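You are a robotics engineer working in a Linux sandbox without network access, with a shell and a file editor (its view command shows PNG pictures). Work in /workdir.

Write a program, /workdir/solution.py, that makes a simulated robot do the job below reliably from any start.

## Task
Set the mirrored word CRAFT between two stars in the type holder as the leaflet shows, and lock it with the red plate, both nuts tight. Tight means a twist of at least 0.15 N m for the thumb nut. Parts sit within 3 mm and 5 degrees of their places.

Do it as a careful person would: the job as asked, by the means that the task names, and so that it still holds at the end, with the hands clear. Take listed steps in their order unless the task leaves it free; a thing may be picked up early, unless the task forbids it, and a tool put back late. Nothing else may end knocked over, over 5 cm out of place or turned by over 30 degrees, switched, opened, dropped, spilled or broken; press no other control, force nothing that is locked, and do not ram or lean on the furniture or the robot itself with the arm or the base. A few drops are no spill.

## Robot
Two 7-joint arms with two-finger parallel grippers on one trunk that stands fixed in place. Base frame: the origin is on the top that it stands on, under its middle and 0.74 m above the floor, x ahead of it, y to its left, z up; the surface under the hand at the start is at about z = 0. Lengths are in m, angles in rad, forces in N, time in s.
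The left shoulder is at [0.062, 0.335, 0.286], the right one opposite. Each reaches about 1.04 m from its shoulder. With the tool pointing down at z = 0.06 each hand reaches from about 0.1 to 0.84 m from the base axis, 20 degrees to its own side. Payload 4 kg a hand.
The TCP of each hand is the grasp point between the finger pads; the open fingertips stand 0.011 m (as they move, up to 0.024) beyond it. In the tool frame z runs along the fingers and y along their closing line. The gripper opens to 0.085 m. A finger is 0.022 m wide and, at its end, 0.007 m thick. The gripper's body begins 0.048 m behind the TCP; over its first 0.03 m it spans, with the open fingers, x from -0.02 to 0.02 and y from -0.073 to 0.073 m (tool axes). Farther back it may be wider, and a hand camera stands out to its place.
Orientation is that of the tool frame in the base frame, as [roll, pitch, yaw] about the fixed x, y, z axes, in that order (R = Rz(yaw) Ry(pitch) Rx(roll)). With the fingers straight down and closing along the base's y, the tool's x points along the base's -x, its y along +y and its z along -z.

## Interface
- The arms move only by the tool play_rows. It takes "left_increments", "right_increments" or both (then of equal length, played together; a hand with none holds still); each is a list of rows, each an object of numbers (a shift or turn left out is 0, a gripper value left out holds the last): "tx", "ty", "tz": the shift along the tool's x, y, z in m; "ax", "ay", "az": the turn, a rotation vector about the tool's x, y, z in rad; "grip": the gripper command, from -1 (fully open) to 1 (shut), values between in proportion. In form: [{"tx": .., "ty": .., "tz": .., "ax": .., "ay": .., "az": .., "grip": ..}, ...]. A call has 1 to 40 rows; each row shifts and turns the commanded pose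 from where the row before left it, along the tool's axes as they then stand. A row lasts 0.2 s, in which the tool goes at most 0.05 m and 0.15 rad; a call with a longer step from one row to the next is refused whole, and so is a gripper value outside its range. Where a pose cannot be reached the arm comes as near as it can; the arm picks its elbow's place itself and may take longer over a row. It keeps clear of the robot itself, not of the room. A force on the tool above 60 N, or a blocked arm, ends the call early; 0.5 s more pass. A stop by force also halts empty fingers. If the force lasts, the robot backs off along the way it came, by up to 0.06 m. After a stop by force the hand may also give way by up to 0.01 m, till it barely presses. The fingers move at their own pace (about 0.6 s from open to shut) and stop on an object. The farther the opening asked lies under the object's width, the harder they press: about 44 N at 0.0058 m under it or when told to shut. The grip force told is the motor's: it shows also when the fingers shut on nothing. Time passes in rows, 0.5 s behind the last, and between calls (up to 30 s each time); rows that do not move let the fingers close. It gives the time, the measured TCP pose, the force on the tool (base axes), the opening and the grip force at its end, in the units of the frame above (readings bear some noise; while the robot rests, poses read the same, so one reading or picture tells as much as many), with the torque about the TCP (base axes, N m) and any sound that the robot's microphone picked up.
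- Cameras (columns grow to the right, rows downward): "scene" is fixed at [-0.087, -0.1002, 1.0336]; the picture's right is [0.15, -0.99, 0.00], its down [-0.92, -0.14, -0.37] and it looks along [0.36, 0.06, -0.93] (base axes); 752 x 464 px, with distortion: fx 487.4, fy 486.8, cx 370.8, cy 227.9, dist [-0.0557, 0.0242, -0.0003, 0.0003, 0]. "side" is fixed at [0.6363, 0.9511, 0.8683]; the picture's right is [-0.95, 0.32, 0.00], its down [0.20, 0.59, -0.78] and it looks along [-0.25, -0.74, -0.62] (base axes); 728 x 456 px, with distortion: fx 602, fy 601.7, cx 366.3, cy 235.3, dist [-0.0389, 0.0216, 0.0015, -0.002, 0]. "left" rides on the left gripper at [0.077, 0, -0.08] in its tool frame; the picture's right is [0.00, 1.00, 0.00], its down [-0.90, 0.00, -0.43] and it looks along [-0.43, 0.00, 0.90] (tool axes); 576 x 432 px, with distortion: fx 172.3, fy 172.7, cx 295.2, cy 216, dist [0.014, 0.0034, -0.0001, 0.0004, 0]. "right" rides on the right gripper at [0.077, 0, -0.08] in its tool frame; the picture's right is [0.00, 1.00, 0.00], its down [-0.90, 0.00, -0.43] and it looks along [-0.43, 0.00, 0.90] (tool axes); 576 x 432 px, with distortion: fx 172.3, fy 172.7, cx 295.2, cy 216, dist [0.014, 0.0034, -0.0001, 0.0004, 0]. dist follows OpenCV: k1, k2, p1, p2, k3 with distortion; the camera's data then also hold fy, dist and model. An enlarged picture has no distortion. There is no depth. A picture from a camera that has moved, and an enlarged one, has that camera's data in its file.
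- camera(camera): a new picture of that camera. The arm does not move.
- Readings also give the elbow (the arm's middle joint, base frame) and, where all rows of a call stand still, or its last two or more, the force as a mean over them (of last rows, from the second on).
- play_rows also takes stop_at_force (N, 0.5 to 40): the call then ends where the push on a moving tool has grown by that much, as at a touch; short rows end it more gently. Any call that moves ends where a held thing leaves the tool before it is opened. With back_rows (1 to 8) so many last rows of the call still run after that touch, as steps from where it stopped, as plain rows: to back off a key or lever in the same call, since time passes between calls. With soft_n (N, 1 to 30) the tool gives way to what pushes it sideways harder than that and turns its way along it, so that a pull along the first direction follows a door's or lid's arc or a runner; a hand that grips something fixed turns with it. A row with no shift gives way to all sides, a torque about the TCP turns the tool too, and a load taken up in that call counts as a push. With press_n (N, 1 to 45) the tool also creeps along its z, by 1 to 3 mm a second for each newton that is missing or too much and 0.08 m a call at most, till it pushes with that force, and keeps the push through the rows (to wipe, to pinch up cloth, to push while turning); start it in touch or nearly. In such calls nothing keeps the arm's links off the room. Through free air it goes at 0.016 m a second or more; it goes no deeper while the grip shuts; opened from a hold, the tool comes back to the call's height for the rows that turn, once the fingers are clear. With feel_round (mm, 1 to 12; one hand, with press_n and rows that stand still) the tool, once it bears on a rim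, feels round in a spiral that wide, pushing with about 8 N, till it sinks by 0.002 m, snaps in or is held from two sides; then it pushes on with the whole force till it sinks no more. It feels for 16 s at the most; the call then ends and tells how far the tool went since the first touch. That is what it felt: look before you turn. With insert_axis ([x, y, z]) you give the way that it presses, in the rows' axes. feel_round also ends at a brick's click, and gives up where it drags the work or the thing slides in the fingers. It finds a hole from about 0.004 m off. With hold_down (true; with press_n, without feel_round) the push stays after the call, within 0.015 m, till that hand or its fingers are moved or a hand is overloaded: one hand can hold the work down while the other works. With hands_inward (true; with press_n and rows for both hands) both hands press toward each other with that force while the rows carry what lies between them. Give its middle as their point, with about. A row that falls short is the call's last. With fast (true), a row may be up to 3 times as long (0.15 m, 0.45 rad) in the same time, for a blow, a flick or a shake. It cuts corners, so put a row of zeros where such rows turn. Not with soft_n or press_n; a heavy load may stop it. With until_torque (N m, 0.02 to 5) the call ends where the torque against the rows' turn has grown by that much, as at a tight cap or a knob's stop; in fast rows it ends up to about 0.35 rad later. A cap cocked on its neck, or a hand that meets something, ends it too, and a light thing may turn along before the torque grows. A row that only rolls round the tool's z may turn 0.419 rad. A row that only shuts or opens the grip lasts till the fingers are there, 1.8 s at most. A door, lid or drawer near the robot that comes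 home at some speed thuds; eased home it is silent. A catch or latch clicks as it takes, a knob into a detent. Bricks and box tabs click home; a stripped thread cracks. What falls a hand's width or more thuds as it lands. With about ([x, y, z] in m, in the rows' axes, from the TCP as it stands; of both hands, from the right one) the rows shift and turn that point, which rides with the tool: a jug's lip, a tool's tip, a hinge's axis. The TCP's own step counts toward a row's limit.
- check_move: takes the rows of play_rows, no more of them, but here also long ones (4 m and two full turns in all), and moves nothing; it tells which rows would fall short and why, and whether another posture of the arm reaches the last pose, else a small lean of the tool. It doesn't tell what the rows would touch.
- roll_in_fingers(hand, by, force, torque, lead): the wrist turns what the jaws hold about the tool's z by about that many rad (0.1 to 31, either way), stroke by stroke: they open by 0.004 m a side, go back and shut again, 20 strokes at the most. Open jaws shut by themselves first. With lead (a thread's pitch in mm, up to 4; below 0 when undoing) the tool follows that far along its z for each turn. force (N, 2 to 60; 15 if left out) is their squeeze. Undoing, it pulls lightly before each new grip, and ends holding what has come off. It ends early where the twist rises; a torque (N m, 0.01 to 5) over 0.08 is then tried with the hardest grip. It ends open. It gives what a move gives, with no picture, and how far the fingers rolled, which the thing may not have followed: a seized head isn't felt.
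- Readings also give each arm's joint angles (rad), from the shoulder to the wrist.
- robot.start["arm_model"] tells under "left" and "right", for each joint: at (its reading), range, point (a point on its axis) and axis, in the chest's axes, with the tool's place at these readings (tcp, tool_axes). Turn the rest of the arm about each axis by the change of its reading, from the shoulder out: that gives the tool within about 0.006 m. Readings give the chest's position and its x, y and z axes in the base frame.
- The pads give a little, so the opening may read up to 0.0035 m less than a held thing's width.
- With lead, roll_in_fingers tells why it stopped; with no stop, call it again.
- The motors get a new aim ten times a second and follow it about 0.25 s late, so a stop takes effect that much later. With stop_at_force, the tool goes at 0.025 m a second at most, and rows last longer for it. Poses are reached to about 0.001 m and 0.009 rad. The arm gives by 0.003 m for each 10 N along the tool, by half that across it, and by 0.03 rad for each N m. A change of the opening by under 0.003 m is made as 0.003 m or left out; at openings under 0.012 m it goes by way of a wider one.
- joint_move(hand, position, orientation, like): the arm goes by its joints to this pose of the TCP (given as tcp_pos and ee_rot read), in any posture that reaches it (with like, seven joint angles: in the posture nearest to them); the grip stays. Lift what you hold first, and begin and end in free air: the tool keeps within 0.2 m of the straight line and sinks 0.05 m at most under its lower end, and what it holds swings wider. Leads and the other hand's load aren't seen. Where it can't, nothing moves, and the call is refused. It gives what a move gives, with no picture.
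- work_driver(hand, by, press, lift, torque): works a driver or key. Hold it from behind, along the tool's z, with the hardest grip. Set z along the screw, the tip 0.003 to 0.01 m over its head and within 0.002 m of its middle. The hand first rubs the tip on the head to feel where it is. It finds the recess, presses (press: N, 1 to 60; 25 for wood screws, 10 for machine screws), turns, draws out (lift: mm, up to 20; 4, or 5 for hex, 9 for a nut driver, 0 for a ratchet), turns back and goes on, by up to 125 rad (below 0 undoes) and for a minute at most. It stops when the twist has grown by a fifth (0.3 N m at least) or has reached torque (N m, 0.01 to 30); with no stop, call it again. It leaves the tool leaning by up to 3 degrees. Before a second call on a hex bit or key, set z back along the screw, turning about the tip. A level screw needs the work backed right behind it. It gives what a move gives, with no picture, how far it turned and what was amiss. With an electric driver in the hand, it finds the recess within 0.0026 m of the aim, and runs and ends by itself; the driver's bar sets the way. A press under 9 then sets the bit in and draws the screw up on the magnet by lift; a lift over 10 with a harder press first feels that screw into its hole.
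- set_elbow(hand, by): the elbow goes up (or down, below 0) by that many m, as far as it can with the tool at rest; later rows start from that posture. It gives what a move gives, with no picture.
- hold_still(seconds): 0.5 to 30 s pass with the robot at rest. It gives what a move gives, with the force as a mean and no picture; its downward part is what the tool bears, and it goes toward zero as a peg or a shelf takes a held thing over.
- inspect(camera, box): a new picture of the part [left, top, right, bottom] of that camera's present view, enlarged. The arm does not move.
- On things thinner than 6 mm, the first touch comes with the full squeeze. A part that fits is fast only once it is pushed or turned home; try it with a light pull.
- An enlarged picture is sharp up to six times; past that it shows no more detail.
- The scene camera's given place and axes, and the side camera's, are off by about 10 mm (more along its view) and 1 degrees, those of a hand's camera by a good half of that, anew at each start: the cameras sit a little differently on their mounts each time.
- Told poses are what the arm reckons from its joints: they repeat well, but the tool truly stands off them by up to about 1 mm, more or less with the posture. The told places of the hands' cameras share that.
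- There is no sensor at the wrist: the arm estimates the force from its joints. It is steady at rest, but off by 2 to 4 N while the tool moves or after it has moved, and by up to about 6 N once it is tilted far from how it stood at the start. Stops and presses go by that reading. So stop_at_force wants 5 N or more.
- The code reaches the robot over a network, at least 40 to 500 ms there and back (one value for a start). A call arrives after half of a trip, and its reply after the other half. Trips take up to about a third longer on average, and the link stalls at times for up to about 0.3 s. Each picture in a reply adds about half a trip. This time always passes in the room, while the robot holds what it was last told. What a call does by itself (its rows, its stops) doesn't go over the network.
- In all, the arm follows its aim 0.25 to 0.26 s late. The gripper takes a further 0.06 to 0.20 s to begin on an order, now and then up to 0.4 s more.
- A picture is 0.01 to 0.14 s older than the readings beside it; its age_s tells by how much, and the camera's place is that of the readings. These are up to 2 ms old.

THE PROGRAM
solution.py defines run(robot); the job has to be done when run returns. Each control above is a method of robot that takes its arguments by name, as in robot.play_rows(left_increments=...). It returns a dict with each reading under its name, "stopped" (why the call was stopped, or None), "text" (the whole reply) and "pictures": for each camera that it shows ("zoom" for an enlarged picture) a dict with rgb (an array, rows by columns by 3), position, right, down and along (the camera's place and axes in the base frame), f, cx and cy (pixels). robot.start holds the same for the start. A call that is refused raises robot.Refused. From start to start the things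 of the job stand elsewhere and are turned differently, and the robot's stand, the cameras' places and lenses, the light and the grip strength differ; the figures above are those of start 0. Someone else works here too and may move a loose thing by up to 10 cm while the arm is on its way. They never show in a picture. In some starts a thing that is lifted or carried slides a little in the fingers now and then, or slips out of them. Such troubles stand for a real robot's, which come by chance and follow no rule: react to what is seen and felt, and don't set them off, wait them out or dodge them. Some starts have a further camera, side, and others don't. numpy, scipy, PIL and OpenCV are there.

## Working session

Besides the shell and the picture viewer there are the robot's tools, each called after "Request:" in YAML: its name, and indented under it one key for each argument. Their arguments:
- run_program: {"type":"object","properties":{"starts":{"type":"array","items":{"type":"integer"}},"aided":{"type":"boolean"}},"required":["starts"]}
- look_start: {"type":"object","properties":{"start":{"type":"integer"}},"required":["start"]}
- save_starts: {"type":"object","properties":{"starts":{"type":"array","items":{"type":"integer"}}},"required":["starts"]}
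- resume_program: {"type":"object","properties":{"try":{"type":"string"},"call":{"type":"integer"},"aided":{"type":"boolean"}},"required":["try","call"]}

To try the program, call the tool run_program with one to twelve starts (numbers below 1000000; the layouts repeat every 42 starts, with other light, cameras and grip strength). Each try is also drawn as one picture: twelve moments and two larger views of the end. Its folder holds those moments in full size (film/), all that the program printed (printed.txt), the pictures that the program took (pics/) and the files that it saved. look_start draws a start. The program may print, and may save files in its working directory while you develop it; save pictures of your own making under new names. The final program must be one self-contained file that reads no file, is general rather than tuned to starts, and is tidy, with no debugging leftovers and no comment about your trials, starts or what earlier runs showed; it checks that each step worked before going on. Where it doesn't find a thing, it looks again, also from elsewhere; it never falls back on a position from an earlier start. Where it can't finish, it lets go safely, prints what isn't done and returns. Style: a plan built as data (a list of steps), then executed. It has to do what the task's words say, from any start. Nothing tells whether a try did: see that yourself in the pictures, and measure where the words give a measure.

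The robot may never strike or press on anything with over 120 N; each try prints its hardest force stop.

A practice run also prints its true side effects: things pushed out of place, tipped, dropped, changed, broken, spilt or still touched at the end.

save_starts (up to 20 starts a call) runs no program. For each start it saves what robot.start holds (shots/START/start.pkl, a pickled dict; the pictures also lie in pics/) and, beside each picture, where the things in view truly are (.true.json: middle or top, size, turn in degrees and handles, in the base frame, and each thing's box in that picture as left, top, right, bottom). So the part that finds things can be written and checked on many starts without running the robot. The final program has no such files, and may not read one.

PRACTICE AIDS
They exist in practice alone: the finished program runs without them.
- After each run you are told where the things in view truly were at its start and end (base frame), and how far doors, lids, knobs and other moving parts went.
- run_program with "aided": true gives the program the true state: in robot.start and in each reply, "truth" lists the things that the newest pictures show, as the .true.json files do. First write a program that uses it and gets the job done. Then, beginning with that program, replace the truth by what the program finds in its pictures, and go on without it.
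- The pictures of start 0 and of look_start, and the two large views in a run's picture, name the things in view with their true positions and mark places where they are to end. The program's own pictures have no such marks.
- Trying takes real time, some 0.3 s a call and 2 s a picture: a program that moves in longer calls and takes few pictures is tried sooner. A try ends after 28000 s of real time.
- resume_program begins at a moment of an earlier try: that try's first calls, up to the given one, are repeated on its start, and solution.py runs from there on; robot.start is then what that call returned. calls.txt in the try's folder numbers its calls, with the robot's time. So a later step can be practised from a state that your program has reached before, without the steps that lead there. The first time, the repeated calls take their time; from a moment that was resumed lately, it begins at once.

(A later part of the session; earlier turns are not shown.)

```bash
cd /workdir/dev; cat p0_models.py p1_vision.py
```

```text
"""Set the mirrored word CRAFT between two stars in the type holder and lock it with plate and nuts.

The job is the list of steps in PLAN at the end of this file.  Things are found by matching their
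look in the pictures, and are then measured by fitting their edges in enlarged hand-camera pictures.
Poses are 4 x 4 matrices in the base frame; lengths are in m, except in the models, which are in mm.
"""
from collections import Counter
from copy import copy
from dataclasses import dataclass, field, replace
from itertools import chain, islice, product
from operator import itemgetter
from typing import Callable

import cv2
import numpy as np
from scipy.spatial.transform import Rotation

MM = 0.001
WORD = "*CRAFT*"
first = itemgetter(0)


# ---------------------------------------------------------------- poses

def shift(x=0.0, y=0.0, z=0.0):
    pose = np.eye(4)
    pose[:3, 3] = x, y, z
    return pose


def turn(x=0.0, y=0.0, z=0.0):
    pose = np.eye(4)
    pose[:3, :3] = Rotation.from_rotvec([x, y, z]).as_matrix()
    return pose


def nudge(step):
    """The pose given by three shifts and a rotation vector."""
    return shift(*step[:3]) @ turn(*step[3:6])


def step_between(a, b):
    """The shifts and the rotation vector, in a's axes, that lead from a to b."""
    change = inverse(a) @ b
    return np.r_[change[:3, 3], Rotation.from_matrix(change[:3, :3]).as_rotvec()]


def inverse(pose):
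    return np.linalg.inv(pose)


def carry(pose, points):
    return np.asarray(points) @ pose[:3, :3].T + pose[:3, 3]


def heading(pose):
    """The turn of a pose about the vertical, read from its y axis, which a tilt leaves level."""
    return np.arctan2(-pose[0, 1], pose[1, 1])


def raised(pose, by):
    return shift(z=by) @ pose


def upright(pose, z):
    """The pose laid flat at height z."""
    return shift(pose[0, 3], pose[1, 3], z) @ turn(z=heading(pose))


def tilt(pose):
    return np.arccos(np.clip(pose[2, 2], -1, 1))


def apart(a, b):
    """The level distance between two poses."""
    return np.hypot(*(a[:2, 3] - b[:2, 3]))


def near(a, b, length, angle):
    step = step_between(a, b)
    return np.linalg.norm(step[:3]) < length and np.linalg.norm(step[3:]) < angle


def wrap(angle):
    return (angle + np.pi) % (2 * np.pi) - np.pi


# ---------------------------------------------------------------- what the things are like (mm)

TABLE, BROWN, GOLD, RED = (186, 176, 154), (90, 64, 22), (215, 180, 85), (145, 35, 27)
STEEL, SHADE, WOOD, BLACK = (168, 165, 158), (135, 133, 128), (128, 92, 68), (36, 36, 38)
LIGHTNESS, REDNESS, YELLOWNESS = np.array([(0.33, 0.34, 0.33), (2, -2, 0), (1, 1, -2)])     # of log R, G and B
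PLAIN = (LIGHTNESS, REDNESS, YELLOWNESS)
GREYISH = (0.05 * LIGHTNESS, 0.1 * REDNESS, YELLOWNESS)     # steel is as light as its glare, but never yellow
GILT = (0.5 * LIGHTNESS, 0.2 * REDNESS, LIGHTNESS + 0.7 * YELLOWNESS)      # gold stands out from brown and table
BRASSY = (-1, 10, -10, 0.5)             # weights of log R, G and B and an offset: above 0 for that colour
REDDISH = (6, -6, 0, -3.7)
DARK = (-8, 0, 3, 22.5)
ALWAYS, FACING, AVERTED = 0, 1, -1      # when an edge shows, by how the face under it is turned to the camera

GLYPHS = {      # outlines as they stand mirrored on the blocks, holes after the outer line
    "*": [[(r * np.sin(k * np.pi / 5), r * np.cos(k * np.pi / 5)) for k, r in enumerate((6.63, 2.99) * 5)]],
    "C": [[(-1.23, 8.98), (-4.1, 7.97), (-6.16, 6.1), (-3.82, 3.5), (-2.29, 4.91), (-0.82, 5.4), (0.67, 5.24),
           (2.03, 4.44), (3.18, 2.95), (3.8, 1.03), (3.8, -1.03), (3.18, -2.95), (2.03, -4.44), (0.67, -5.24),
           (-0.82, -5.4), (-2.29, -4.91), (-3.82, -3.5), (-6.16, -6.1), (-4.1, -7.97), (-1.23, -8.98),
           (1.78, -8.66), (4.39, -7.14), (6.33, -4.65), (7.33, -1.6), (7.33, 1.6), (6.33, 4.65), (4.39, 7.14),
           (1.78, 8.66)]],
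    "R": [[(7.93, 9.11), (-0.92, 9.0), (-2.31, 8.83), (-3.62, 8.41), (-4.82, 7.72), (-5.86, 6.76), (-6.58, 5.62),
           (-7.0, 4.29), (-7.03, 2.86), (-6.64, 1.49), (-5.92, 0.33), (-4.85, -0.72), (-3.05, -1.69),
           (-7.87, -9.11), (-3.71, -9.11), (0.95, -1.97), (4.41, -1.97), (4.41, -9.11), (7.93, -9.11)],
          [(-3.5, 3.82), (-3.17, 4.45), (-2.55, 4.99), (-1.48, 5.45), (4.41, 5.45), (4.41, 1.55), (-1.47, 1.55),
           (-2.66, 2.07), (-3.21, 2.64), (-3.47, 3.14)]],
    "A": [[(-2.06, 9.08), (-9.39, -9.08), (-5.6, -9.08), (-4.1, -5.35), (4.1, -5.35), (5.6, -9.08), (9.39, -9.08),
           (2.06, 9.08)], [(0, 4.87), (2.7, -1.85), (-2.7, -1.85)]],
    "F": [[(-7.05, 9.03), (-7.05, 5.5), (3.34, 5.5), (3.34, 1.36), (-3.88, 1.36), (-3.88, -2.15), (3.34, -2.15),
           (3.34, -9.03), (6.85, -9.03), (6.85, 9.03)]],
    "T": [[(-7.6, 9.05), (-7.6, 5.5), (-1.78, 5.5), (-1.78, -9.05), (1.78, -9.05), (1.78, 5.5), (7.6, 5.5),
           (7.6, 9.05)]],
    "K": [[(-8.75, 9.08), (2.19, 0), (-8.75, -9.08), (-3.28, -9.08), (4.74, -2.4), (4.74, -9.08), (8.23, -9.08),
           (8.23, 9.08), (4.74, 9.08), (4.74, 2.4), (-3.28, 9.08)]],
    "L": [[(6.06, 9.05), (2.57, 9.05), (2.57, -5.49), (-6.1, -5.49), (-6.1, -9.05), (6.06, -9.05)]],
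}
BLOCK_WIDTH = {"*": 16, "C": 19, "R": 20, "A": 22, "F": 17, "T": 18, "K": 21, "L": 15}
BLOCK_BODY, BLOCK_FOOT, FOOT_TOP, BODY_TOP, GLYPH_TOP = 22, 30, 8, 26.7, 28
RELIEF = GLYPH_TOP - BODY_TOP
ROUNDING = 1.05         # the radius of a block's edges
SLOT_LENGTH, SLOT_WIDTH, SLOT_FLOOR, HOLDER_TOP = 132, 31.4, 12, 20
SLOT_ROOM = 130         # the length that the slot has below its mouth
STUD_X, STUD_TOP, THREAD_TOP, PITCH = 102, 38, 32, 1.0
PLATE_WIDTH, PLATE_THICK, REST_TOP, PLATE_TOP = 44, 6, 12, 26
NUT_WIDTH, NUT_HOLE, NUT_TOP = 24, 6.6, 12
LEAFLET_SLOPE = np.radians(60)


def rectangle(length, width, x=0, y=0):
    return np.array([(-1, -1), (1, -1), (1, 1), (-1, 1)]) * (length / 2, width / 2) + (x, y)


def circle(diameter, x=0, y=0, corners=20):
    angles = np.arange(corners) * 2 * np.pi / corners
    return np.c_[np.cos(angles), np.sin(angles)] * diameter / 2 + (x, y)


def stroke(start, end, width):
    start, end = np.array(start, float), np.array(end, float)
    side = (end - start)[::-1] * (-1, 1) * width / 2 / np.linalg.norm(end - start)
    return np.array([start - side, end - side, end + side, start + side])


def rim(corners, z, contrast=(0, 0, 0), shows=ALWAYS, piece=3.0, hole=False, radius=0.0, doubt=0.0):
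    """Cut an outline into pieces, a row each: middle, half span, outward normal, contrast, shows, radius, doubt.

    The contrast is the colour of the material less that of what lies beside it, or zero if that varies.
    A rounded edge is given by its axis and its radius.  The doubt is how far above or below z the edge
    may seem to lie, depending on how the face under it is lit.
    """
    corners = np.array(corners, float)
    following = np.roll(corners, -1, 0)
    clockwise = np.sum(corners[:, 0] * following[:, 1] - corners[:, 1] * following[:, 0]) < 0
    outward = -1 if clockwise != hole else 1
    contrast = np.array(contrast) / max(np.linalg.norm(contrast), 1)
    rows = []
    for a, b in zip(corners, following):
        length = np.linalg.norm(b - a)
        count = max(1, round(length / piece))
        normal = outward * np.array([b[1] - a[1], a[0] - b[0], 0]) / length
        for k in range(count):
            middle, span = a + (b - a) * (k + 0.5) / count, (b - a) * 0.35 / count
            rows.append([*np.r_[middle, z, span, 0] * MM, *normal, *contrast, shows, radius * MM, doubt * MM])
    return np.array(rows)


def moved(edges, pose):
    """Pieces of edge, given in the frame in which their thing has this pose."""
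    return np.c_[carry(pose, edges[:, :3]), edges[:, 3:6] @ pose[:3, :3].T, edges[:, 6:9] @ pose[:3, :3].T, edges[:, 9:]]


@dataclass
class Solid:
    """A box with rounded edges: the pose of its middle, the half sizes of its core, the radius round that."""
    pose: np.ndarray
    half: np.ndarray
    radius: float = 0.0

    def at(self, pose):
        return Solid(pose @ self.pose, self.half, self.radius)

    def corners(self):
        return carry(self.pose, np.array(list(product((-1, 1), repeat=3))) * (self.half + self.radius))

    def distance(self, points):
        beyond = np.abs((points - self.pose[:3, 3]) @ self.pose[:3, :3]) - self.half
        return np.linalg.norm(np.maximum(beyond, 0), axis=-1) + np.minimum(beyond.max(-1), 0) - self.radius


def cuboid(xs, ys, zs, radius=0):
    """The solid that spans these ranges (mm)."""
    low, high = np.array([xs, ys, zs], float).T * MM
    return Solid(shift(*(low + high) / 2), np.abs(high - low) / 2 - radius * MM, radius * MM)


def frame_parts(outer, inner, height):
    """The four bars (mm) round a window."""
    (length, width), (x, y) = np.divide(outer, 2), np.divide(inner, 2)
    return [bar for side in (-1, 1) for bar in (cuboid((-length, length), (side * y, side * width), (0, height)),
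                                                cuboid((side * x, side * length), (-width, width), (0, height)))]


@dataclass(eq=False)
class Model:
    """A kind of thing, in a frame at the middle of its underside."""
    name: str
    window: tuple           # middle x, height, length and width of the plane patch in which its look is given
    paint: list             # layers of (outlines, colour) on the table's colour
    solids: list = field(default_factory=list)
    edges: np.ndarray = None
    repeat: float = 2 * np.pi       # the turn after which it looks the same again
    slope: float = 0.0
    mix: tuple = PLAIN              # the tones by which it is told
    tint: tuple = None              # the colour that it has from every side
    parts: list = None              # the boxes that make up its shape, where the solids are too rough for that
    flanks: list = ()               # where it can be gripped however it lies: (axis, width, height of the place)

    def shape(self):
        return self.parts or self.solids

    def middle(self):
        return self.solids[0].pose

    def radius(self):
        return np.linalg.norm(self.solids[0].half)


def block_model(glyph):
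    width = BLOCK_WIDTH[glyph]
    dark = np.subtract(BROWN, TABLE)
    edges = [rim(line, GLYPH_TOP - doubt, np.subtract(GOLD, BROWN), shows, hole=k > 0, doubt=doubt)
             for k, line in enumerate(GLYPHS[glyph]) for shows, doubt in ((AVERTED, 0), (FACING, RELIEF / 2))]
    edges += [rim(rectangle(width - 2 * ROUNDING, depth - 2 * ROUNDING), z, dark, shows, 5, radius=ROUNDING)
              for depth, z, shows in ((BLOCK_BODY, BODY_TOP - ROUNDING, AVERTED), (BLOCK_FOOT, ROUNDING, FACING))]
    across = (-width / 2, width / 2)
    return Model(glyph, (0, GLYPH_TOP, width - 2, BLOCK_BODY - 2),
                 [([rectangle(width + 1, BLOCK_FOOT)], BROWN), (GLYPHS[glyph], GOLD)],
                 [cuboid(across, (-BLOCK_BODY / 2, BLOCK_BODY / 2), (0, GLYPH_TOP)),
                  cuboid(across, (-BLOCK_FOOT / 2, BLOCK_FOOT / 2), (0, FOOT_TOP))],
                 np.vstack(edges), mix=GILT, tint=BRASSY,
                 flanks=[(0, width, 14), (1, BLOCK_BODY, 21), (1, BLOCK_FOOT, 4), (2, GLYPH_TOP, 14)])


BLOCKS = {glyph: block_model(glyph) for glyph in GLYPHS}
SPOT = Model(
    "small thing", (0, 18, 48, 48), [([circle(29)], BROWN), ([circle(14)], (140, 108, 48))],
    [cuboid((-15, 15), (-15, 15), (0, 30))], repeat=0)
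HOLDER = Model(
    "holder", (60, HOLDER_TOP, 384, 84),
    [([rectangle(248, 68), rectangle(126, 30, 184)], (160, 153, 136)), ([rectangle(236, 56)], STEEL),
     ([rectangle(36, 6, 135)], STEEL), ([rectangle(SLOT_LENGTH, SLOT_WIDTH)], SHADE),
     ([rectangle(SLOT_LENGTH - 4, SLOT_WIDTH - 4)], STEEL), ([rectangle(92, 20, 193)], WOOD)],
    [cuboid((-118, 118), (-28, 28), (0, HOLDER_TOP)), cuboid((118, 241), (-11, 11), (0, 22)),
     *(cuboid((x - 3, x + 3), (-3, 3), (0, STUD_TOP)) for x in (-STUD_X, STUD_X))],
    np.vstack([rim(rectangle(235.6, 55.9), HOLDER_TOP, piece=8),
               rim(rectangle(SLOT_LENGTH, SLOT_WIDTH), HOLDER_TOP, (1, 1, 1), FACING, 8, hole=True)]),
    mix=GREYISH,
    parts=[cuboid((-118, 118), (-28, 28), (0, SLOT_FLOOR)), cuboid((118, 241), (-10, 10), (0, 20)),
           *frame_parts((236, 56), (SLOT_LENGTH, SLOT_WIDTH), HOLDER_TOP)])
PLATE_LINES = [rectangle(232, PLATE_WIDTH), rectangle(SLOT_LENGTH, 23.5)]
PLATE = Model(
    "plate", (0, PLATE_THICK, 260, 72), [(PLATE_LINES, RED)],
    [cuboid((-116, 116), (-PLATE_WIDTH / 2, PLATE_WIDTH / 2), (0, PLATE_THICK))],
    np.vstack([rim(line, z, (1, -2, -1), shows, 8, hole=k > 0) for k, line in enumerate(PLATE_LINES)
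               for z, shows in ((PLATE_THICK, AVERTED), (0, FACING))]),
    repeat=np.pi, tint=REDDISH, parts=frame_parts((232, PLATE_WIDTH), (SLOT_LENGTH, 23.5), PLATE_THICK))
REST = Model(
    "plate rest", (0, REST_TOP, 184, 64), [],
    [cuboid((-92, 92), (-10, 10), (0, REST_TOP)), *(cuboid((x - 7, x + 7), (-32, 32), (0, REST_TOP)) for x in (-85, 85))])
NUT = Model(
    "nut", (0, 6, 44, 44), [([circle(27)], BLACK)], [cuboid((-12, 12), (-12, 12), (0, NUT_TOP))],
    np.vstack([rim(circle(NUT_WIDTH), NUT_TOP, (-1, -1, -1), AVERTED, 4),
               rim(circle(NUT_WIDTH), 0, (-1, -1, -1), FACING, 4),
               rim(circle(NUT_HOLE, corners=10), NUT_TOP, (1, 1, 1), hole=True)]),
    repeat=0, tint=DARK, flanks=[(0, NUT_WIDTH, 6), (1, NUT_WIDTH, 6), (2, NUT_TOP, 6)],
    parts=[cuboid((-11.6, 11.6), (-4.8, 4.8), (0, NUT_TOP)).at(turn(z=k * np.pi / 4)) for k in range(4)])
SMALL = (SPOT, NUT, *BLOCKS.values())
LEAFLET = Model(
    "leaflet", (0, 132, 412, 292),
    [([rectangle(430, 310)], (215, 210, 198)),
     ([stroke((-196, 134), (8, 134), 17), stroke((70, -22), (198, -22), 13), stroke((-38, 113), (64, 113), 10),
       stroke((-194, 46), (-113, 31), 21)], (140, 137, 128)),
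     ([stroke((-49, 38), (50, 20), 23), stroke((75, 39), (157, 25), 16), stroke((165, 24), (197, 20), 8),
       stroke((-106, -106), (-75, -111), 8)], (172, 166, 150)),
     ([stroke((-195, -90), (-115, -104), 22)], (170, 135, 118)),
     ([stroke((77, 54), (156, 41), 14), stroke((-26, 38), (27, 32), 9)], (150, 70, 65)),
     ([stroke((-60, -74), (20, -88), 20), stroke((73, -88), (155, -88), 19)], (95, 52, 44)),
     ([stroke((-105, 29), (-74, 25), 8), stroke((-26, 49), (28, 41), 13), stroke((29, -91), (60, -94), 8),
       stroke((163, -88), (197, -88), 8)], (80, 62, 44)),
     ([rectangle(9, 20, x, y) for x, y in ((-194, 105), (-58, 104), (76, 105), (-194, -26))], (85, 83, 78)),
     ([circle(24, -83, -27)], (52, 52, 50))],
    [Solid(shift(z=0.132) @ turn(x=LEAFLET_SLOPE), np.array([0.21, 0.153, 0.004])),
     cuboid((-210, 210), (-76, 117), (0, 10)), cuboid((-210, 210), (20, 90), (0, 160))], slope=LEAFLET_SLOPE)
WALL = cuboid((-2000, 2000), (190, 1000), (0, 2000))        # behind the leaflet, in the leaflet's frame


# ---------------------------------------------------------------- seeing

class View:
    """A picture with the pose of its camera."""

    def __init__(self, picture, correction=np.eye(4)):
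        told = shift(*picture["position"])
< truncated lines 310-358 >
...ap(self.clear, pixels, None, cv2.INTER_NEAREST) > 0

    def shows(self, points):
        """Which of the points are in plain view."""
        return self.read(self.rgb, self.pixels(np.atleast_2d(points))[None])[1][0]

    def paleness(self, points):
        """How far from brown the picture is at these points."""
        red, _, blue = self.read(self.rgb, self.pixels(points)[None])[0][0].T
        return np.mean(blue / (red + 1))

    def tinted(self, model, explained=()):
        """How surely each pixel has the model's colour, from -1 to 1, but at most 0 on the explained solids."""
        votes = np.clip(cv2.GaussianBlur(tones(self.rgb, model.tint[:3]), (0, 0), 0.7) + model.tint[3], -1, 1)
        votes[(self.rgb.max(2) > 245) & (model.tint is BRASSY)] = 0      # glare bleaches the gold
        return np.minimum(votes * self.clear, self.without(explained).clear)

    def smoothed(self, model, size, point):
        """The picture's tones with no detail finer than the given size at that point."""
        pixels = size * self.focus[0] / np.linalg.norm(point - self.pose[:3, 3])
        return cv2.GaussianBlur(tones(self.rgb, model.mix), (0, 0), max(0.4 * pixels, 0.3))


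def tones(rgb, mix):
    """Mixtures of the colours on a log scale, so that exposure and colour cast only add a constant."""
    return np.log(np.asarray(rgb, np.float32) + 15) @ np.float32(mix).T


def pattern(model, cell):
    """The model's look in tones, on a grid of the given cell size."""
    middle, _, length, width = model.window
    size = np.round(np.array([length, width]) * MM / cell).astype(int)
    canvas = np.full((size[1] * 4, size[0] * 4, 3), TABLE, np.uint8)
    for outlines, colour in model.paint:
        lines = [(np.array(line) - (middle, 0)) * 4 * MM / cell + size * 2 - 0.5 for line in outlines]
        cv2.fillPoly(canvas, [np.round(line * 16).astype(np.int32) for line in lines], colour, cv2.LINE_AA, 4)
    look = cv2.resize(cv2.GaussianBlur(tones(canvas, model.mix), (0, 0), 1.5), tuple(size), interpolation=cv2.INTER_AREA)
    return look - look.mean((0, 1))


def likeness(view, image, model, look, pose, reach, cell):
    """How like the model the picture is (at most 1) when it is shifted from the pose by up to reach.

    Gives a grid of scores and the grid of the places that they are for.
    """
    middle = pose @ shift(model.window[0] * MM, 0, model.window[1] * MM)
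    plane = middle @ turn(x=model.slope)
    counts = look.shape[1::-1] + 2 * np.ceil(np.ones(2) * reach / cell).astype(int)
    along, across = ((np.arange(n) - (n - 1) / 2) * cell for n in counts)
    grid = plane[:3, 3] + along[None, :, None] * plane[:3, 0] + across[:, None, None] * plane[:3, 1]
    patch, seen = view.read(image, view.pixels(grid))
    seen = seen.astype(np.float32)
    patch = (patch - patch.mean((0, 1))) * seen[..., None]
    rows, columns = look.shape[:2]

    def window_sums(values):
        table = cv2.integral(values, sdepth=cv2.CV_64F)
        return table[rows:, columns:] - table[rows:, :-columns] - table[:-rows, columns:] + table[:-rows, :-columns]

    def weighed_by(weights):
        return cv2.matchTemplate(seen, np.ascontiguousarray(weights), cv2.TM_CCORR)

    count = np.maximum(window_sums(seen), 1)
    patch_sum, look_sum = window_sums(patch), np.dstack([weighed_by(look[..., k]) for k in range(3)])
    common = cv2.matchTemplate(patch, look, cv2.TM_CCORR) - (patch_sum * look_sum).sum(-1) / count
    patch_spread = window_sums((patch * patch).sum(-1)) - (patch_sum * patch_sum).sum(-1) / count
    look_spread = weighed_by((look * look).sum(-1)) - (look_sum * look_sum).sum(-1) / count
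    scores = 2 * common / (patch_spread + np.maximum(look_spread, 0.7 * (look * look).sum()))
    scores *= np.minimum(count / (0.8 * rows * columns), 1)
    places = (grid[:len(scores), :scores.shape[1]] + grid[rows - 1:, columns - 1:]) / 2
    if model.slope:
        rays = places - view.pose[:3, 3]
        places = places + rays * (middle[2, 3] - places[..., 2:]) / np.minimum(rays[..., 2:], -0.001)
    return scores, places - middle[:3, 3] + pose[:3, 3]


def best_match(view, model, poses, reach, cell):
    """The score and the pose that suit the picture best when the model is shifted from any of the poses."""
    image, look = view.smoothed(model, cell, poses[len(poses) // 2][:3, 3]), pattern(model, cell)
    best = (-1.0, poses[0])
    for pose in poses:
        scores, places = likeness(view, image, model, look, pose, reach, cell)
        top = np.unravel_index(scores.argmax(), scores.shape)
        if scores[top] > best[0]:
            best = (scores[top], shift(*places[top] - pose[:3, 3]) @ pose)
    return best


def turned(pose, span, step):
    """The pose turned about its z in steps, over the given span in all."""
    count = max(1, round(span / step))
    return [pose @ turn(z=(k - count // 2) * step) for k in range(count)]


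def search(view, model, guess, reach, cell, span=None):
    """Match in a coarse and a fine pass; span limits the turns that are tried round that of the guess."""
    step = min(np.radians(10), 6 * cell / (model.window[2] * MM))
    _, pose = best_match(view, model, turned(guess, span or model.repeat, step), reach, cell)
    return best_match(view, model, turned(pose, 1.75 * step if model.repeat else 0, step / 4), 3 * cell, cell / 2)


def spots(view, model, middle, reach, least):
    """The poses of all the places that look like a small round model, the best first."""
    cell = 0.003
    image = view.smoothed(model, cell, middle[:3, 3])
    scores, places = likeness(view, image, model, pattern(model, cell), middle, reach, cell)
    peaks = (scores >= cv2.dilate(scores, np.ones((13, 13), np.uint8))) & (scores > least)
    return [shift(*place) for place in places[peaks][np.argsort(-scores[peaks])]]


@dataclass
class Marks:
    """Where pieces of a model's edges were seen in a view."""
    view: View
    sought: np.ndarray      # the pieces that should have shown
    found: np.ndarray       # those that did
    pixels: np.ndarray
    normals: np.ndarray     # in the picture, scaled from pixels to m, and shorter where the edge is in doubt

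    def misses(self, pose, camera=None):
        return ((self.view.pixels(carry(pose, self.found[:, :3]), camera) - self.pixels) * self.normals).sum(1)


def find_edges(view, edges, pose, span):
    """Seek each visible piece of edge within span of where the pose puts it."""
    middles, halves, outward = np.hsplit(moved(edges, pose)[:, :9], 3)
    facing = ((view.pose[:3, 3] - middles) * outward).sum(1)
    starts, ends = view.pixels(middles - halves), view.pixels(middles + halves)
    centres, lines = (starts + ends) / 2, ends - starts
    normals = lines[:, ::-1] * (-1, 1) / np.maximum(np.linalg.norm(lines, axis=1, keepdims=True), 1e-6)
    normals *= np.sign(((view.pixels(middles + outward * MM) - centres) * normals).sum(1, keepdims=True))
    scale = view.focus[0] / np.maximum(view.depth(middles), 0.01)
    offsets = np.linspace(-1, 1, 41)
    extent = np.maximum(span * scale, 3.0)
    outlines = centres + normals * (edges[:, 13] * scale)[:, None]
    grid = (outlines[:, None, None] + lines[:, None, None] * np.linspace(-0.5, 0.5, 15)[None, None, :, None]
            + (normals * extent[:, None])[:, None, None] * offsets[None, :, None, None])
    colours, seen = view.read(cv2.GaussianBlur(view.rgb, (0, 0), 0.9), grid.reshape(len(edges), -1, 2))
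    sought = seen.all(1) & (facing * edges[:, 12] >= 0)
    profiles = colours.reshape(len(edges), len(offsets), -1, 3).mean(2)
    fall = -np.gradient(profiles, axis=1) / (extent[:, None, None] * (offsets[1] - offsets[0]))
    any_contrast = np.hypot(fall.mean(2), 2 * (fall[..., 0] - fall[..., 2]))
    strength = np.where(edges[:, 9:12].any(1)[:, None], (fall * edges[:, None, 9:12]).sum(2), any_contrast)
    peaks = (strength[:, 1:-1] >= strength[:, :-2]) & (strength[:, 1:-1] > strength[:, 2:])
    merit = np.where(peaks, strength[:, 1:-1] * (1 - 0.5 * offsets[1:-1] ** 2), 0)
    rows, top = np.arange(len(edges)), merit.argmax(1) + 1
    before, peak, after = (strength[rows, top + k] for k in (-1, 0, 1))
    offset = offsets[top] + (offsets[1] - offsets[0]) * (after - before) / np.maximum(4 * peak - 2 * before - 2 * after, 1e-6)
    good = sought & (merit.max(1) > max(0.8, 0.12 * np.median(merit.max(1))))
    pixels = centres + normals * (offset * extent)[:, None]
    scale *= np.hypot(1, edges[:, 14] * facing / np.linalg.norm(view.pose[:3, 3] - middles, axis=1) / 0.0001)
    return Marks(view, edges[sought], edges[good], pixels[good], (normals / scale[:, None])[good])


def least_misses(misses, spread, tolerance, change):
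    """Robust least squares: improve the change, of about the given spread, that is to make the misses vanish."""
    slopes = np.array([(misses(change + probe * 0.01) - misses(change - probe * 0.01)) * 50
                       for probe in np.diag(spread)]).T
    scaled = change / np.maximum(spread, 1e-9)
    for _ in range(8):
        errors = misses(scaled * spread)
        weighted = slopes.T / (tolerance ** 2 + errors ** 2)
        scaled -= np.linalg.solve(weighted @ slopes + np.eye(len(spread)), weighted @ errors + scaled)
    return scaled * spread


def agreement(marks, misses):
    """The share of the edges that lie within a pixel, or 0.3 mm, of where they should: the lesser of x and y."""
    close = [m.found[np.abs(miss) < np.maximum(np.linalg.norm(m.normals, axis=1), 0.0003)]
             for m, miss in zip(marks, misses)]
    agreeing, sought = ((np.vstack(pieces)[:, 6:8] ** 2).sum(0) for pieces in (close, [m.sought for m in marks]))
    return min(agreeing / np.maximum(sought, 5))


def fit(views, edges, pose, spread, span=0.002):
    """Refine a pose by its edges.  Gives the pose, the share of the edges that agree, and the marks."""
    prior, change = pose, np.zeros(6)
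    for span in (span, span / 2, 0.0006):
        marks = [find_edges(view, edges, pose, span) for view in views]
        change = least_misses(lambda step: np.concatenate([m.misses(prior @ nudge(step)) for m in marks]),
                              np.array(spread), span / 4, change)
        pose = prior @ nudge(change)
    return pose, agreement(marks, [m.misses(pose) for m in marks]), marks


def patches(view, model, explained):
    """The places of the patches that have the model's colour and about its size."""
    _, _, stats, centres = cv2.connectedComponentsWithStats(np.uint8(view.tinted(model, explained) > 0.7))
    points = view.ground(centres[1:], 0.015)
    areas = stats[1:, cv2.CC_STAT_AREA] * (view.depth(points) / view.focus[0] / model.radius()) ** 2
    return [shift(*point[:2]) for point in points[(areas > 0.12) & (areas < 8)]]


def crossings(poses, solid, eyes, rays):
    """How far along each ray it enters and leaves the solid, for each pose; the other way round where it misses."""
    poses = np.float32(poses @ solid.pose)
    axes = poses[:, :3, :3].transpose(0, 2, 1)
    slopes = 1 / (axes @ rays + 1e-12)
    middles, spans = axes @ (poses[:, :3, 3:] - eyes) * slopes, np.float32(solid.half)[:, None] * np.abs(slopes)
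    return (middles - spans).max(1), (middles + spans).min(1)


def sightlines(view, model, place, explained):
    """Eyes, rays and votes, a column each, for pixels on and round what has the model's colour near the place."""
    votes = view.tinted(model, explained)
    scale = view.focus[0] / view.depth(place[:3, 3])
    offsets = np.dstack(np.indices(votes.shape)[::-1]) - view.pixels(raised(place, 0.015)[:3, 3])
    core = np.uint8((votes > 0.7) & (np.linalg.norm(offsets, axis=2) < (1.5 * model.radius() + 0.02) * scale))
    core = cv2.morphologyEx(core, cv2.MORPH_OPEN, np.ones((int(0.002 * scale) + 1,) * 2, np.uint8))
    chosen = np.argwhere((cv2.distanceTransform(1 - core, cv2.DIST_L2, 3) < 0.008 * scale) & (votes != 0))
    chosen = np.random.default_rng(0).permutation(chosen)[:500]
    return np.float32(np.c_[np.tile(view.pose[:3, 3], (len(chosen), 1)), view.rays(chosen[:, ::-1]), votes[tuple(chosen.T)]]).T


def fit_silhouette(views, model, place, explained, solids):
    """The pose, however tilted, in which the model best covers its colour in the views, and how well (at most 1).

    The solids are what is known to be round it: they hide it, and it cannot reach into them.
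    """
    eyes, rays, (votes,) = np.vsplit(np.hstack([sightlines(view, model, place, explained) for view in views]), (3, 6))
    if (votes > 0.7).sum() < 100:
        return place, 0.0
    ends = np.full(len(votes), 9, np.float32)
    for solid in solids:
        (enter,), (leave,) = crossings(np.eye(4)[None], solid, eyes, rays)
        ends = np.where(enter < leave, np.minimum(ends, enter), ends)
    shape = [solid.at(inverse(model.middle())) for solid in model.shape()]
    corners = np.vstack([solid.corners() for solid in shape])

    def merit(poses, blur):
        chords = np.max([np.minimum(leave, ends) - enter
                         for enter, leave in (crossings(poses, solid, eyes, rays) for solid in shape)], axis=0)
        points = corners @ poses[:, :3, :3].transpose(0, 2, 1) + poses[:, None, :3, 3]
        sunk = np.max([-solid.distance(points) - 0.001 for solid in solids], axis=0).clip(0).mean(1)
        return np.clip(0.5 + chords / np.float32(blur), 0, 1) @ votes / votes.clip(0).sum() - 100 * sunk

    across = np.eye(3) - np.einsum("in,jn->nij", rays, rays)[votes > 0.7]
    middle = np.linalg.solve(across.sum(0) + 5 * np.eye(3), np.einsum("nij,jn->i", across, eyes[:, votes > 0.7])
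                             + 5 * raised(place, 0.015)[:3, 3])
    sides = [turn(x=k * np.pi / 2) for k in range(4)] + [turn(y=np.pi / 2), turn(y=-np.pi / 2)]
    poses = np.array([pose @ side for pose in turned(shift(*middle), 2 * np.pi, np.pi / 12) for side in sides])
    random = np.random.default_rng(0)
    for count, rounds, size in ((144, 12, 0.004), (48, 30, 0.002), (16, 60, 0.001), (4, 80, 0.0004)):
        poses = poses[:count]
        merits = merit(poses, 2 * size + 0.002)
        for _ in range(rounds):
            steps = random.normal(size=(count, 6)) * random.uniform(0, 1.5 * size, (count, 1))
            changes = np.tile(np.eye(4), (count, 1, 1))
            changes[:, :3, 3] = steps[:, :3]
            changes[:, :3, :3] = Rotation.from_rotvec(steps[:, 3:] * 1.5 / np.hypot(model.solids[0].half[[1, 0, 0]], model.solids[0].half[[2, 2, 1]])).as_matrix()
            tried = merit(poses @ changes, 2 * size + 0.002)
            poses, merits = np.where((tried > merits)[:, None, None], poses @ changes, poses), np.maximum(tried, merits)
        poses = poses[np.argsort(-merits)]
    pose = poses[0]
    if model.repeat < 2 * np.pi and pose[2, 2] < 0:     # a nut or the plate is the same either way up
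        pose = pose @ turn(x=np.pi)
    if not model.repeat:
        pose = pose @ turn(z=np.arctan2(pose[2, 1], pose[2, 0]))
    return pose @ inverse(model.middle()), merits.max()
```

```bash
cd /workdir/dev; sed -n 1,62p p1_vision.py; cat p2_arm.py
```

```text
# ---------------------------------------------------------------- seeing

class View:
    """A picture with the pose of its camera."""

    def __init__(self, picture, correction=np.eye(4)):
        told = shift(*picture["position"])
        axes = np.array([picture["right"], picture["down"], picture["along"]]).T
        told[:3, :3] = Rotation.from_matrix(axes).as_matrix()
        self.told, self.pose = told, told @ correction
        self.focus = np.array([picture["f"], picture.get("fy", picture["f"])])
        self.centre = np.array([picture["cx"], picture["cy"]])
        self.lens = picture.get("dist", np.zeros(5))
        self.rgb = np.asarray(picture["rgb"], np.float32)
        self.clear = np.ones(self.rgb.shape[:2], np.uint8)

    def without(self, solids):
        """The same view with what these solids hide left out of account."""
        view = copy(self)
        view.clear = self.clear.copy()
        for corners in (solid.corners() for solid in solids):
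            if self.depth(corners).min() > 0.004:
                cv2.fillConvexPoly(view.clear, cv2.convexHull(self.pixels(corners).astype(np.int32)), 0)
        return view

    def within(self, inside):
        """The same view, but only where it shows places on the table that pass the test."""
        view = copy(self)
        view.clear = self.clear * inside(self.ground(np.dstack(np.indices(self.clear.shape)[::-1]), 0))
        return view

    def rays(self, pixels):
        flat = (pixels - self.centre) / self.focus
        rays = np.concatenate([flat, np.ones_like(flat[..., :1])], -1) @ self.pose[:3, :3].T
        return rays / np.linalg.norm(rays, axis=-1, keepdims=True)

    def ground(self, pixels, height):
        """The points at that height which the pixels show."""
        rays = self.rays(pixels)
        return self.pose[:3, 3] + rays * (self.pose[2, 3] - height) / np.maximum(-rays[..., 2:], 0.001)

    def depth(self, points):
        return (points - self.pose[:3, 3]) @ self.pose[:3, 2]

    def pixels(self, points, pose=None):
        pose = self.pose if pose is None else pose
        local = (points - pose[:3, 3]) @ pose[:3, :3]
        flat = local[..., :2] / np.maximum(local[..., 2:], 0.001)
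        square = np.minimum((flat * flat).sum(-1, keepdims=True), 5.0)
        return flat * (1 + square * (self.lens[0] + square * self.lens[1])) * self.focus + self.centre

    def read(self, image, pixels):
        """The image's values at a grid of pixels, and which of them are in plain view."""
        pixels = np.clip(pixels, -9, 9999).astype(np.float32)
        values = cv2.remap(image, pixels, None, cv2.INTER_LINEAR, borderMode=cv2.BORDER_REPLICATE)
        return values, cv2.remap(self.clear, pixels, None, cv2.INTER_NEAREST) > 0

    def shows(self, points):
        """Which of the points are in plain view."""
        return self.read(self.rgb, self.pixels(np.atleast_2d(points))[None])[1][0]


# ---------------------------------------------------------------- moving

DOWN = turn(x=np.pi)
UPPER_ARM, FOREARM, WRIST_TO_TCP = 0.4208, 0.3143, 0.3095
FULL_OPENING = 0.085
CAMERA = shift(0.077, 0, -0.0814) @ turn(y=np.radians(-25.5)) @ turn(z=np.pi / 2)      # in the tool frame
TRUNK = [cuboid((-48, 48), (-48, 48), (-50, 100), 45), cuboid((-100, 97), (-28, 28), (95, 122)),
         cuboid((-42, 2), (-20, 26), (0, 760), 20), cuboid((-130, 70), (-130, 130), (700, 900))]
TABLE_TOP = cuboid((-2000, 2000), (-2000, 2000), (-100, 0))


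class Setback(Exception):
    """Something did not go as planned; the step may be tried afresh."""


def tool_pose(x, y, z, yaw, lean=0.0):
    """The fingers pointing down, the camera's side heading along yaw and raised by lean."""
    return shift(x, y, z) @ turn(z=yaw) @ turn(y=-lean) @ DOWN


def fingertip(opening):
    """How far the fingertips stand beyond the TCP."""
    return np.sqrt(0.0573 ** 2 - (opening / 2 - 0.0054) ** 2) - 0.0331


def rod(start, end, radius):
    along = end - start
    pose = shift(*(start + end) / 2)
    pose[:3, :3] = Rotation.align_vectors([along], [(0, 0, 1)])[0].as_matrix()
    return Solid(pose, np.array([0, 0, np.linalg.norm(along) / 2]), radius)


def gripper_solids(opening):
    """The parts of the gripper that its own camera sees, in the tool frame."""
    inner, tip = opening / 2 / MM, fingertip(opening) / MM
    solids = [cuboid((-22, 22), (-40, 40), (-85, -55))]
    for side in (-1, 1):
        solids += [cuboid((-12, 12), (side * inner, side * (inner + 16)), (tip - 42, tip + 1)),
                   cuboid((-21, 21), (side * min(inner, 10 + inner / 2), side * (inner + 36)), (-85, tip - 37))]
    return solids


def hand_balls(opening):
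    """Balls (x, y, z, radius) that cover fingers, gripper, camera and wrist, in the tool frame."""
    inner, tip = opening / 2 / MM, fingertip(opening) / MM
    balls = [(0, 0, -80, 44), (0, 0, -120, 44), (77, 0, -85, 27), (-45, 0, -95, 24), (55, 0, -135, 40),
             (0, 0, -170, 46), (0, 0, -215, 46), (0, 0, -260, 46), (0, 0, -310, 56)]
    for side in (-1, 1):
        balls += [(x, side * (inner + 4), tip - 4, 4.5) for x in (-7, 0, 7)]
        balls += [(0, side * (inner + 7), tip - 22, 12), (0, side * (inner + 12), tip - 52, 22)]
    return np.array(balls) * MM


def load_balls(solid):
    """Balls that cover a solid, in rows along its length."""
    radius = solid.half.min()
    ranges = [np.linspace(radius - half, half - radius, int(np.ceil(half / 0.012))) for half in solid.half]
    centres = carry(solid.pose, list(product(*ranges)))
    return np.c_[centres, np.full(len(centres), radius)]


class Arm:
    """One arm with its gripper and camera.

    Ways are planned in postures: the wrist's distance and bearing from the shoulder, the height of
    the TCP, the tool's turn from that bearing, its lean, and the slope of its closing line.
    """

    def __init__(self, cell, side):
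        self.cell, self.side = cell, side
        self.outward = 1 if side == "left" else -1
        self.shoulder = np.array([0.06, 0.33 * self.outward, 0.286])
        self.column = rod(self.shoulder * (1, 1, 0), self.shoulder, 0.05)
        self.correction = np.eye(4)     # from the told pose of the camera to its true one
        self.calibrated = False
        self.aim = self.pose            # the commanded pose, which the tool follows in coarse steps
        self.load = None                # the thing in the fingers
        self.hold = None                # its pose in the tool frame
        self.mishaps = []               # poses that it failed to get to

    def reading(self, name):
        return self.cell.readings[f"{self.side}_{name}"]

    @property
    def pose(self):
        pose = shift(*self.reading("tcp_pos"))
        pose[:3, :3] = Rotation.from_euler("xyz", self.reading("ee_rot")).as_matrix()
        return pose

    @property
    def opening(self):
        return self.reading("grip_width")

    def solids(self, posture=None):
        """The arm as it stands, or would stand in a posture."""
        pose, elbow = self.pose, np.array(self.reading("elbow"))
        if posture is not None:
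            (pose,), (elbow,), _ = self.chain(posture[None])
        wrist, palm, eye = carry(pose, [(0, 0, -WRIST_TO_TCP), (0, 0, -0.05), (0.065, 0, -0.1)])
        return [self.column, rod(self.shoulder, elbow, 0.06), rod(elbow, wrist, 0.055), rod(wrist, palm, 0.05),
                rod(palm, eye, 0.045), cuboid((-22, 22), (-75, 75), (-80, 24)).at(pose)]

    # -- reckoning

    def posture(self, pose):
        out = carry(pose, (0, 0, -WRIST_TO_TCP))[:2] - self.shoulder[:2]
        bearing = np.arctan2(out[1], out[0])
        return np.array([np.hypot(*out), bearing, pose[2, 3], wrap(heading(pose @ DOWN) - bearing),
                         np.arctan2(pose[2, 0], -pose[2, 2]), -np.arcsin(pose[2, 1])])

    def chain(self, postures):
        """Tool poses, elbows and wrists for rows of postures, with the elbow up."""
        radius, bearing, height, spin, lean, slope = postures.T
        poses = np.tile(np.eye(4), (len(postures), 1, 1))
        poses[:, :3, :3] = Rotation.from_euler("ZXY", np.c_[bearing + spin, slope, -lean]).as_matrix() @ DOWN[:3, :3]
        out, up = np.c_[np.cos(bearing), np.sin(bearing), 0 * bearing], np.array([0, 0, 1])
        rise = height - WRIST_TO_TCP * poses[:, 2, 2] - self.shoulder[2]
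        wrists = self.shoulder + out * radius[:, None] + up * rise[:, None]
        poses[:, :3, 3] = wrists + WRIST_TO_TCP * poses[:, :3, 2]
        span = np.hypot(radius, rise)
        bend = (UPPER_ARM ** 2 + span ** 2 - FOREARM ** 2) / (2 * UPPER_ARM * span)
        pitch = (np.arctan2(rise, radius) + np.arccos(np.clip(bend, -1, 1)))[:, None]
        return poses, self.shoulder + UPPER_ARM * (out * np.cos(pitch) + up * np.sin(pitch)), wrists

    def pose_at(self, posture):
        return self.chain(np.array([posture]))[0][0]

    def slack(self, postures, solids, balls):
        """For each posture: what is left of the arm's limits, and its distance from each solid."""
        poses, elbows, wrists = self.chain(postures)
        span = np.linalg.norm(wrists - self.shoulder, axis=1)
        forearm = np.einsum("nij,ni->nj", poses[:, :3, :3], wrists - elbows) / FOREARM     # in the tool frame
        roll = wrap(np.arctan2(forearm[:, 1], -forearm[:, 0] + 1e-9) - np.pi + postures[:, 3]) - postures[:, 3]
        elbow_out = ((elbows - self.shoulder) * (wrists - self.shoulder))[:, :2].sum(1) / postures[:, 0]
        limits = np.c_[span - 0.255, 0.727 - span, forearm[:, 2] + 0.37, (0.98 - forearm[:, 2]) * 0.5,
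                       (2.75 - np.abs(roll)) * 0.1, (2.6 - np.abs(postures[:, 1])) * 0.1, elbow_out - 0.06]
        hand = np.einsum("nij,bj->nbi", poses[:, :3, :3], balls[:, :3]) + poses[:, None, :3, 3]
        links = [elbows + share * (end - elbows) for end in (wrists, self.shoulder) for share in (0.15, 0.4, 0.65)]
        centres, radii = np.hstack([hand, np.stack(links, 1)]), np.r_[balls[:, 3], [0.05] * len(links)]
        return limits, np.array([(solid.distance(centres) - radii).min(1) for solid in solids]).T

    def balls(self, opening, load=None, hold=None):
        carried = [load_balls(load.model.solids[0].at(hold))] if load else []
        return np.vstack([hand_balls(opening), *carried])

    def strain(self, poses, obstacles, balls):
        """How awkward the worst of these poses is for the arm; infinite if one is out of the question."""
        solids, berths = zip(*obstacles)
        limits, gaps = self.slack(np.array([self.posture(pose) for pose in poses]), solids, balls)
        room = (gaps / berths).min()
        failures = sum(any(near(mishap, pose, 0.03, 0.2) for pose in poses) for mishap in self.mishaps)
        if limits.min() < 0 or room < 0.25 or failures > 1:
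            return np.inf
        return 2 * max(0, 1 - room) + np.maximum(0, 1 - limits.min(0) / 0.06).sum() + 3 * failures

    def failure(self, goal, what):
        """The setback to raise when a goal is not got to; such poses are shunned from then on."""
        self.mishaps.append(goal)
        return Setback(f"the {self.side} arm {what}")

    def ways(self, goal):
        """Free ways to the goal, the shortest first, each as finely spaced postures."""
        start, end = self.posture(self.pose), self.posture(goal)
        roll = self.reading("joint angles")[6] * self.outward
        start[3] = wrap(start[3] + roll) - roll
        solids, berths = zip(*self.cell.obstacles(self), (TABLE_TOP, 0.02))
        balls = self.balls(self.opening, self.load, self.hold)
        wanted = np.r_[np.zeros(7), berths]
        allowed = np.minimum(wanted, np.hstack(self.slack(np.array([start, end]), solids, balls)).min(0)) - 0.001
        low, high = np.minimum(start, end), np.maximum(start, end)
        low, high = low - (0.15, 0.4, 0, 0.8, 0.1, 0), high + (0.15, 0.4, 0.3, 0.8, 0.1, 0)
        random = np.random.default_rng(0)
        routes = [np.array([start, *random.uniform(low, high, (stops, 6)), end]) for stops in [0] + [1, 2] * 400]
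        lengths = [np.linalg.norm(np.diff(route, axis=0) * (1, 0.5, 2, 0.12, 0.3, 0.3), axis=1) for route in routes]
        for route, legs in sorted(zip(routes, lengths), key=lambda pair: pair[1].sum()):
            way = np.vstack([np.linspace(a, b, int(leg / 0.012) + 2) for a, b, leg in zip(route, route[1:], legs)])
            if (np.hstack(self.slack(way, solids, balls)) >= allowed).all():
                yield way

    # -- moving

    def rows(self, poses):
        """The rows that lead through the poses."""
        steps = (step_between(a, b) for a, b in zip([self.aim, *poses], poses))
        return [dict(zip(("tx", "ty", "tz", "ax", "ay", "az"), map(float, step))) for step in steps]

    def call(self, control, aim=None, **arguments):
        """Use a control of the robot that is to end at the aim, and notice if the load has gone."""
        try:
            reply = getattr(self.cell.robot, control)(**arguments)
        except self.cell.robot.Refused as refusal:
            raise Setback(f"the robot refused {control}: {refusal}") from refusal
        self.cell.readings.update(reply)
        miss = np.ones(6) if aim is None or reply["stopped"] else step_between(aim, self.pose)
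        self.aim = aim @ nudge(0.3 * miss) if (np.abs(miss) < (0.004,) * 3 + (0.03,) * 3).all() else self.pose
        if self.load:
            self.load.pose = self.pose @ self.hold
            if self.opening < 0.008:
                lost, self.load = self.load, None
                self.cell.lose(lost)
                raise Setback(f"the {lost.model.name} slipped out of the fingers")
        return reply

    def play(self, poses, **options):
        """Go through poses that are a row apart; tells whether that was stopped."""
        parts = (poses[k:k + 40] for k in range(0, len(poses), 40))
        return any(self.call("play_rows", part[-1], **{f"{self.side}_increments": self.rows(part)}, **options)["stopped"]
                   for part in parts)

    def paced(self, way, goal):
        """Poses along a way, a row apart."""
        poses = self.chain(way)[0]
        shifts = np.linalg.norm(np.diff(poses[:, :3, 3], axis=0), axis=1)
        turns = np.linalg.norm(np.diff(np.c_[way[:, 1] + way[:, 3], way[:, 4:]], axis=0), axis=1)
        effort = np.r_[0, np.cumsum(np.maximum(shifts / (0.022 if self.load else 0.045), turns / 0.125) + 1e-6)]
        marks = np.linspace(0, effort[-1], int(effort[-1]) + 2)[1:-1]
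        postures = np.array([np.interp(marks, effort, column) for column in way.T]).T
        return [*(self.chain(postures)[0] if len(marks) else []), goal]

    def travel(self, goal):
        """Go to the goal through free air."""
        for way in islice(self.ways(goal), 4):
            poses = self.paced(way, goal)
            sample = poses[::-max(2, len(poses) // 39 + 1)][::-1]
            reply = self.cell.robot.check_move(**{f"{self.side}_increments": self.rows(sample)})
            if "fall short" not in reply["text"]:
                if self.play(poses) or not near(self.pose, goal, 0.01, 0.06):
                    raise self.failure(goal, "did not get where it was sent")
                return
        raise self.failure(goal, "finds no free way")

    def straight(self, goal, pace=0.015, **options):
        """Go to the goal in a straight line, pace m a row; tells whether it was stopped."""
        start, step = self.aim, step_between(self.aim, goal)
        count = int(max(np.linalg.norm(step[:3]) / pace, np.linalg.norm(step[3:]) / 0.1)) + 1
        stopped = self.play([start @ nudge(step * (k + 1) / count) for k in range(count)], **options)
        if not stopped and not near(self.pose, goal, 0.005, 0.06):
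            raise self.failure(goal, "falls short")
        return stopped

    def untwist(self):
        """If the shoulder is turned over, where its first joint soon runs out, bring it to its usual side."""
        if self.reading("joint angles")[1] < 0:
            posture = np.r_[0.4, self.posture(self.pose)[1:3], 0, 0, 0]
            goal = self.pose_at(posture)
            self.call("joint_move", goal, hand=self.side, position=goal[:3, 3].tolist(),
                      orientation=Rotation.from_matrix(goal[:3, :3]).as_euler("xyz").tolist(),
                      like=[-self.outward * float(posture[1]), 0.3, 0, 1.55, 0, 1.3, 0])

    def settle(self, goal, tolerance):
        """Close in on the goal till it is met within the tolerances for the six parts of a step."""
        for _ in range(4):
            if (np.abs(step_between(self.pose, goal)) < tolerance).all():
                return
            self.straight(goal)

    def grip(self, opening):
        command = float(np.clip(1 - 2 * opening / FULL_OPENING, -1, 1))
        self.call("play_rows", self.aim, **{f"{self.side}_increments": [{"grip": command}]})

    # -- looking

    def look(self, points=None, past_load=True):
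        """A view from the hand, enlarged on the points if any are given; None if they are out of its sight."""
        if points is None:
            picture = self.cell.robot.camera(camera=self.side)["pictures"][self.side]
        else:
            lens = View(self.cell.robot.start["pictures"][self.side])
            size = np.array(lens.rgb.shape[1::-1])
            pixels = lens.pixels(points, self.pose @ CAMERA @ self.correction)
            low, high = np.clip(pixels.min(0), 0, size), np.clip(pixels.max(0), 0, size)
            if (high - low).min() < 2:
                return None
            box = np.ceil(size * max(1 / 6, *(high - low) / size))
            corner = np.clip(np.round((low + high - box) / 2), 0, size - box)
            picture = self.cell.robot.inspect(camera=self.side, box=[int(n) for n in (*corner, *corner + box)])
            picture = picture["pictures"]["zoom"]
        view = View(picture, self.correction).without(self.load.solids() if self.load and past_load else [])
        return view.without(replace(solid, radius=0.001 if self.calibrated else 0.003).at(view.told @ inverse(CAMERA))
                            for solid in gripper_solids(self.opening))
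```

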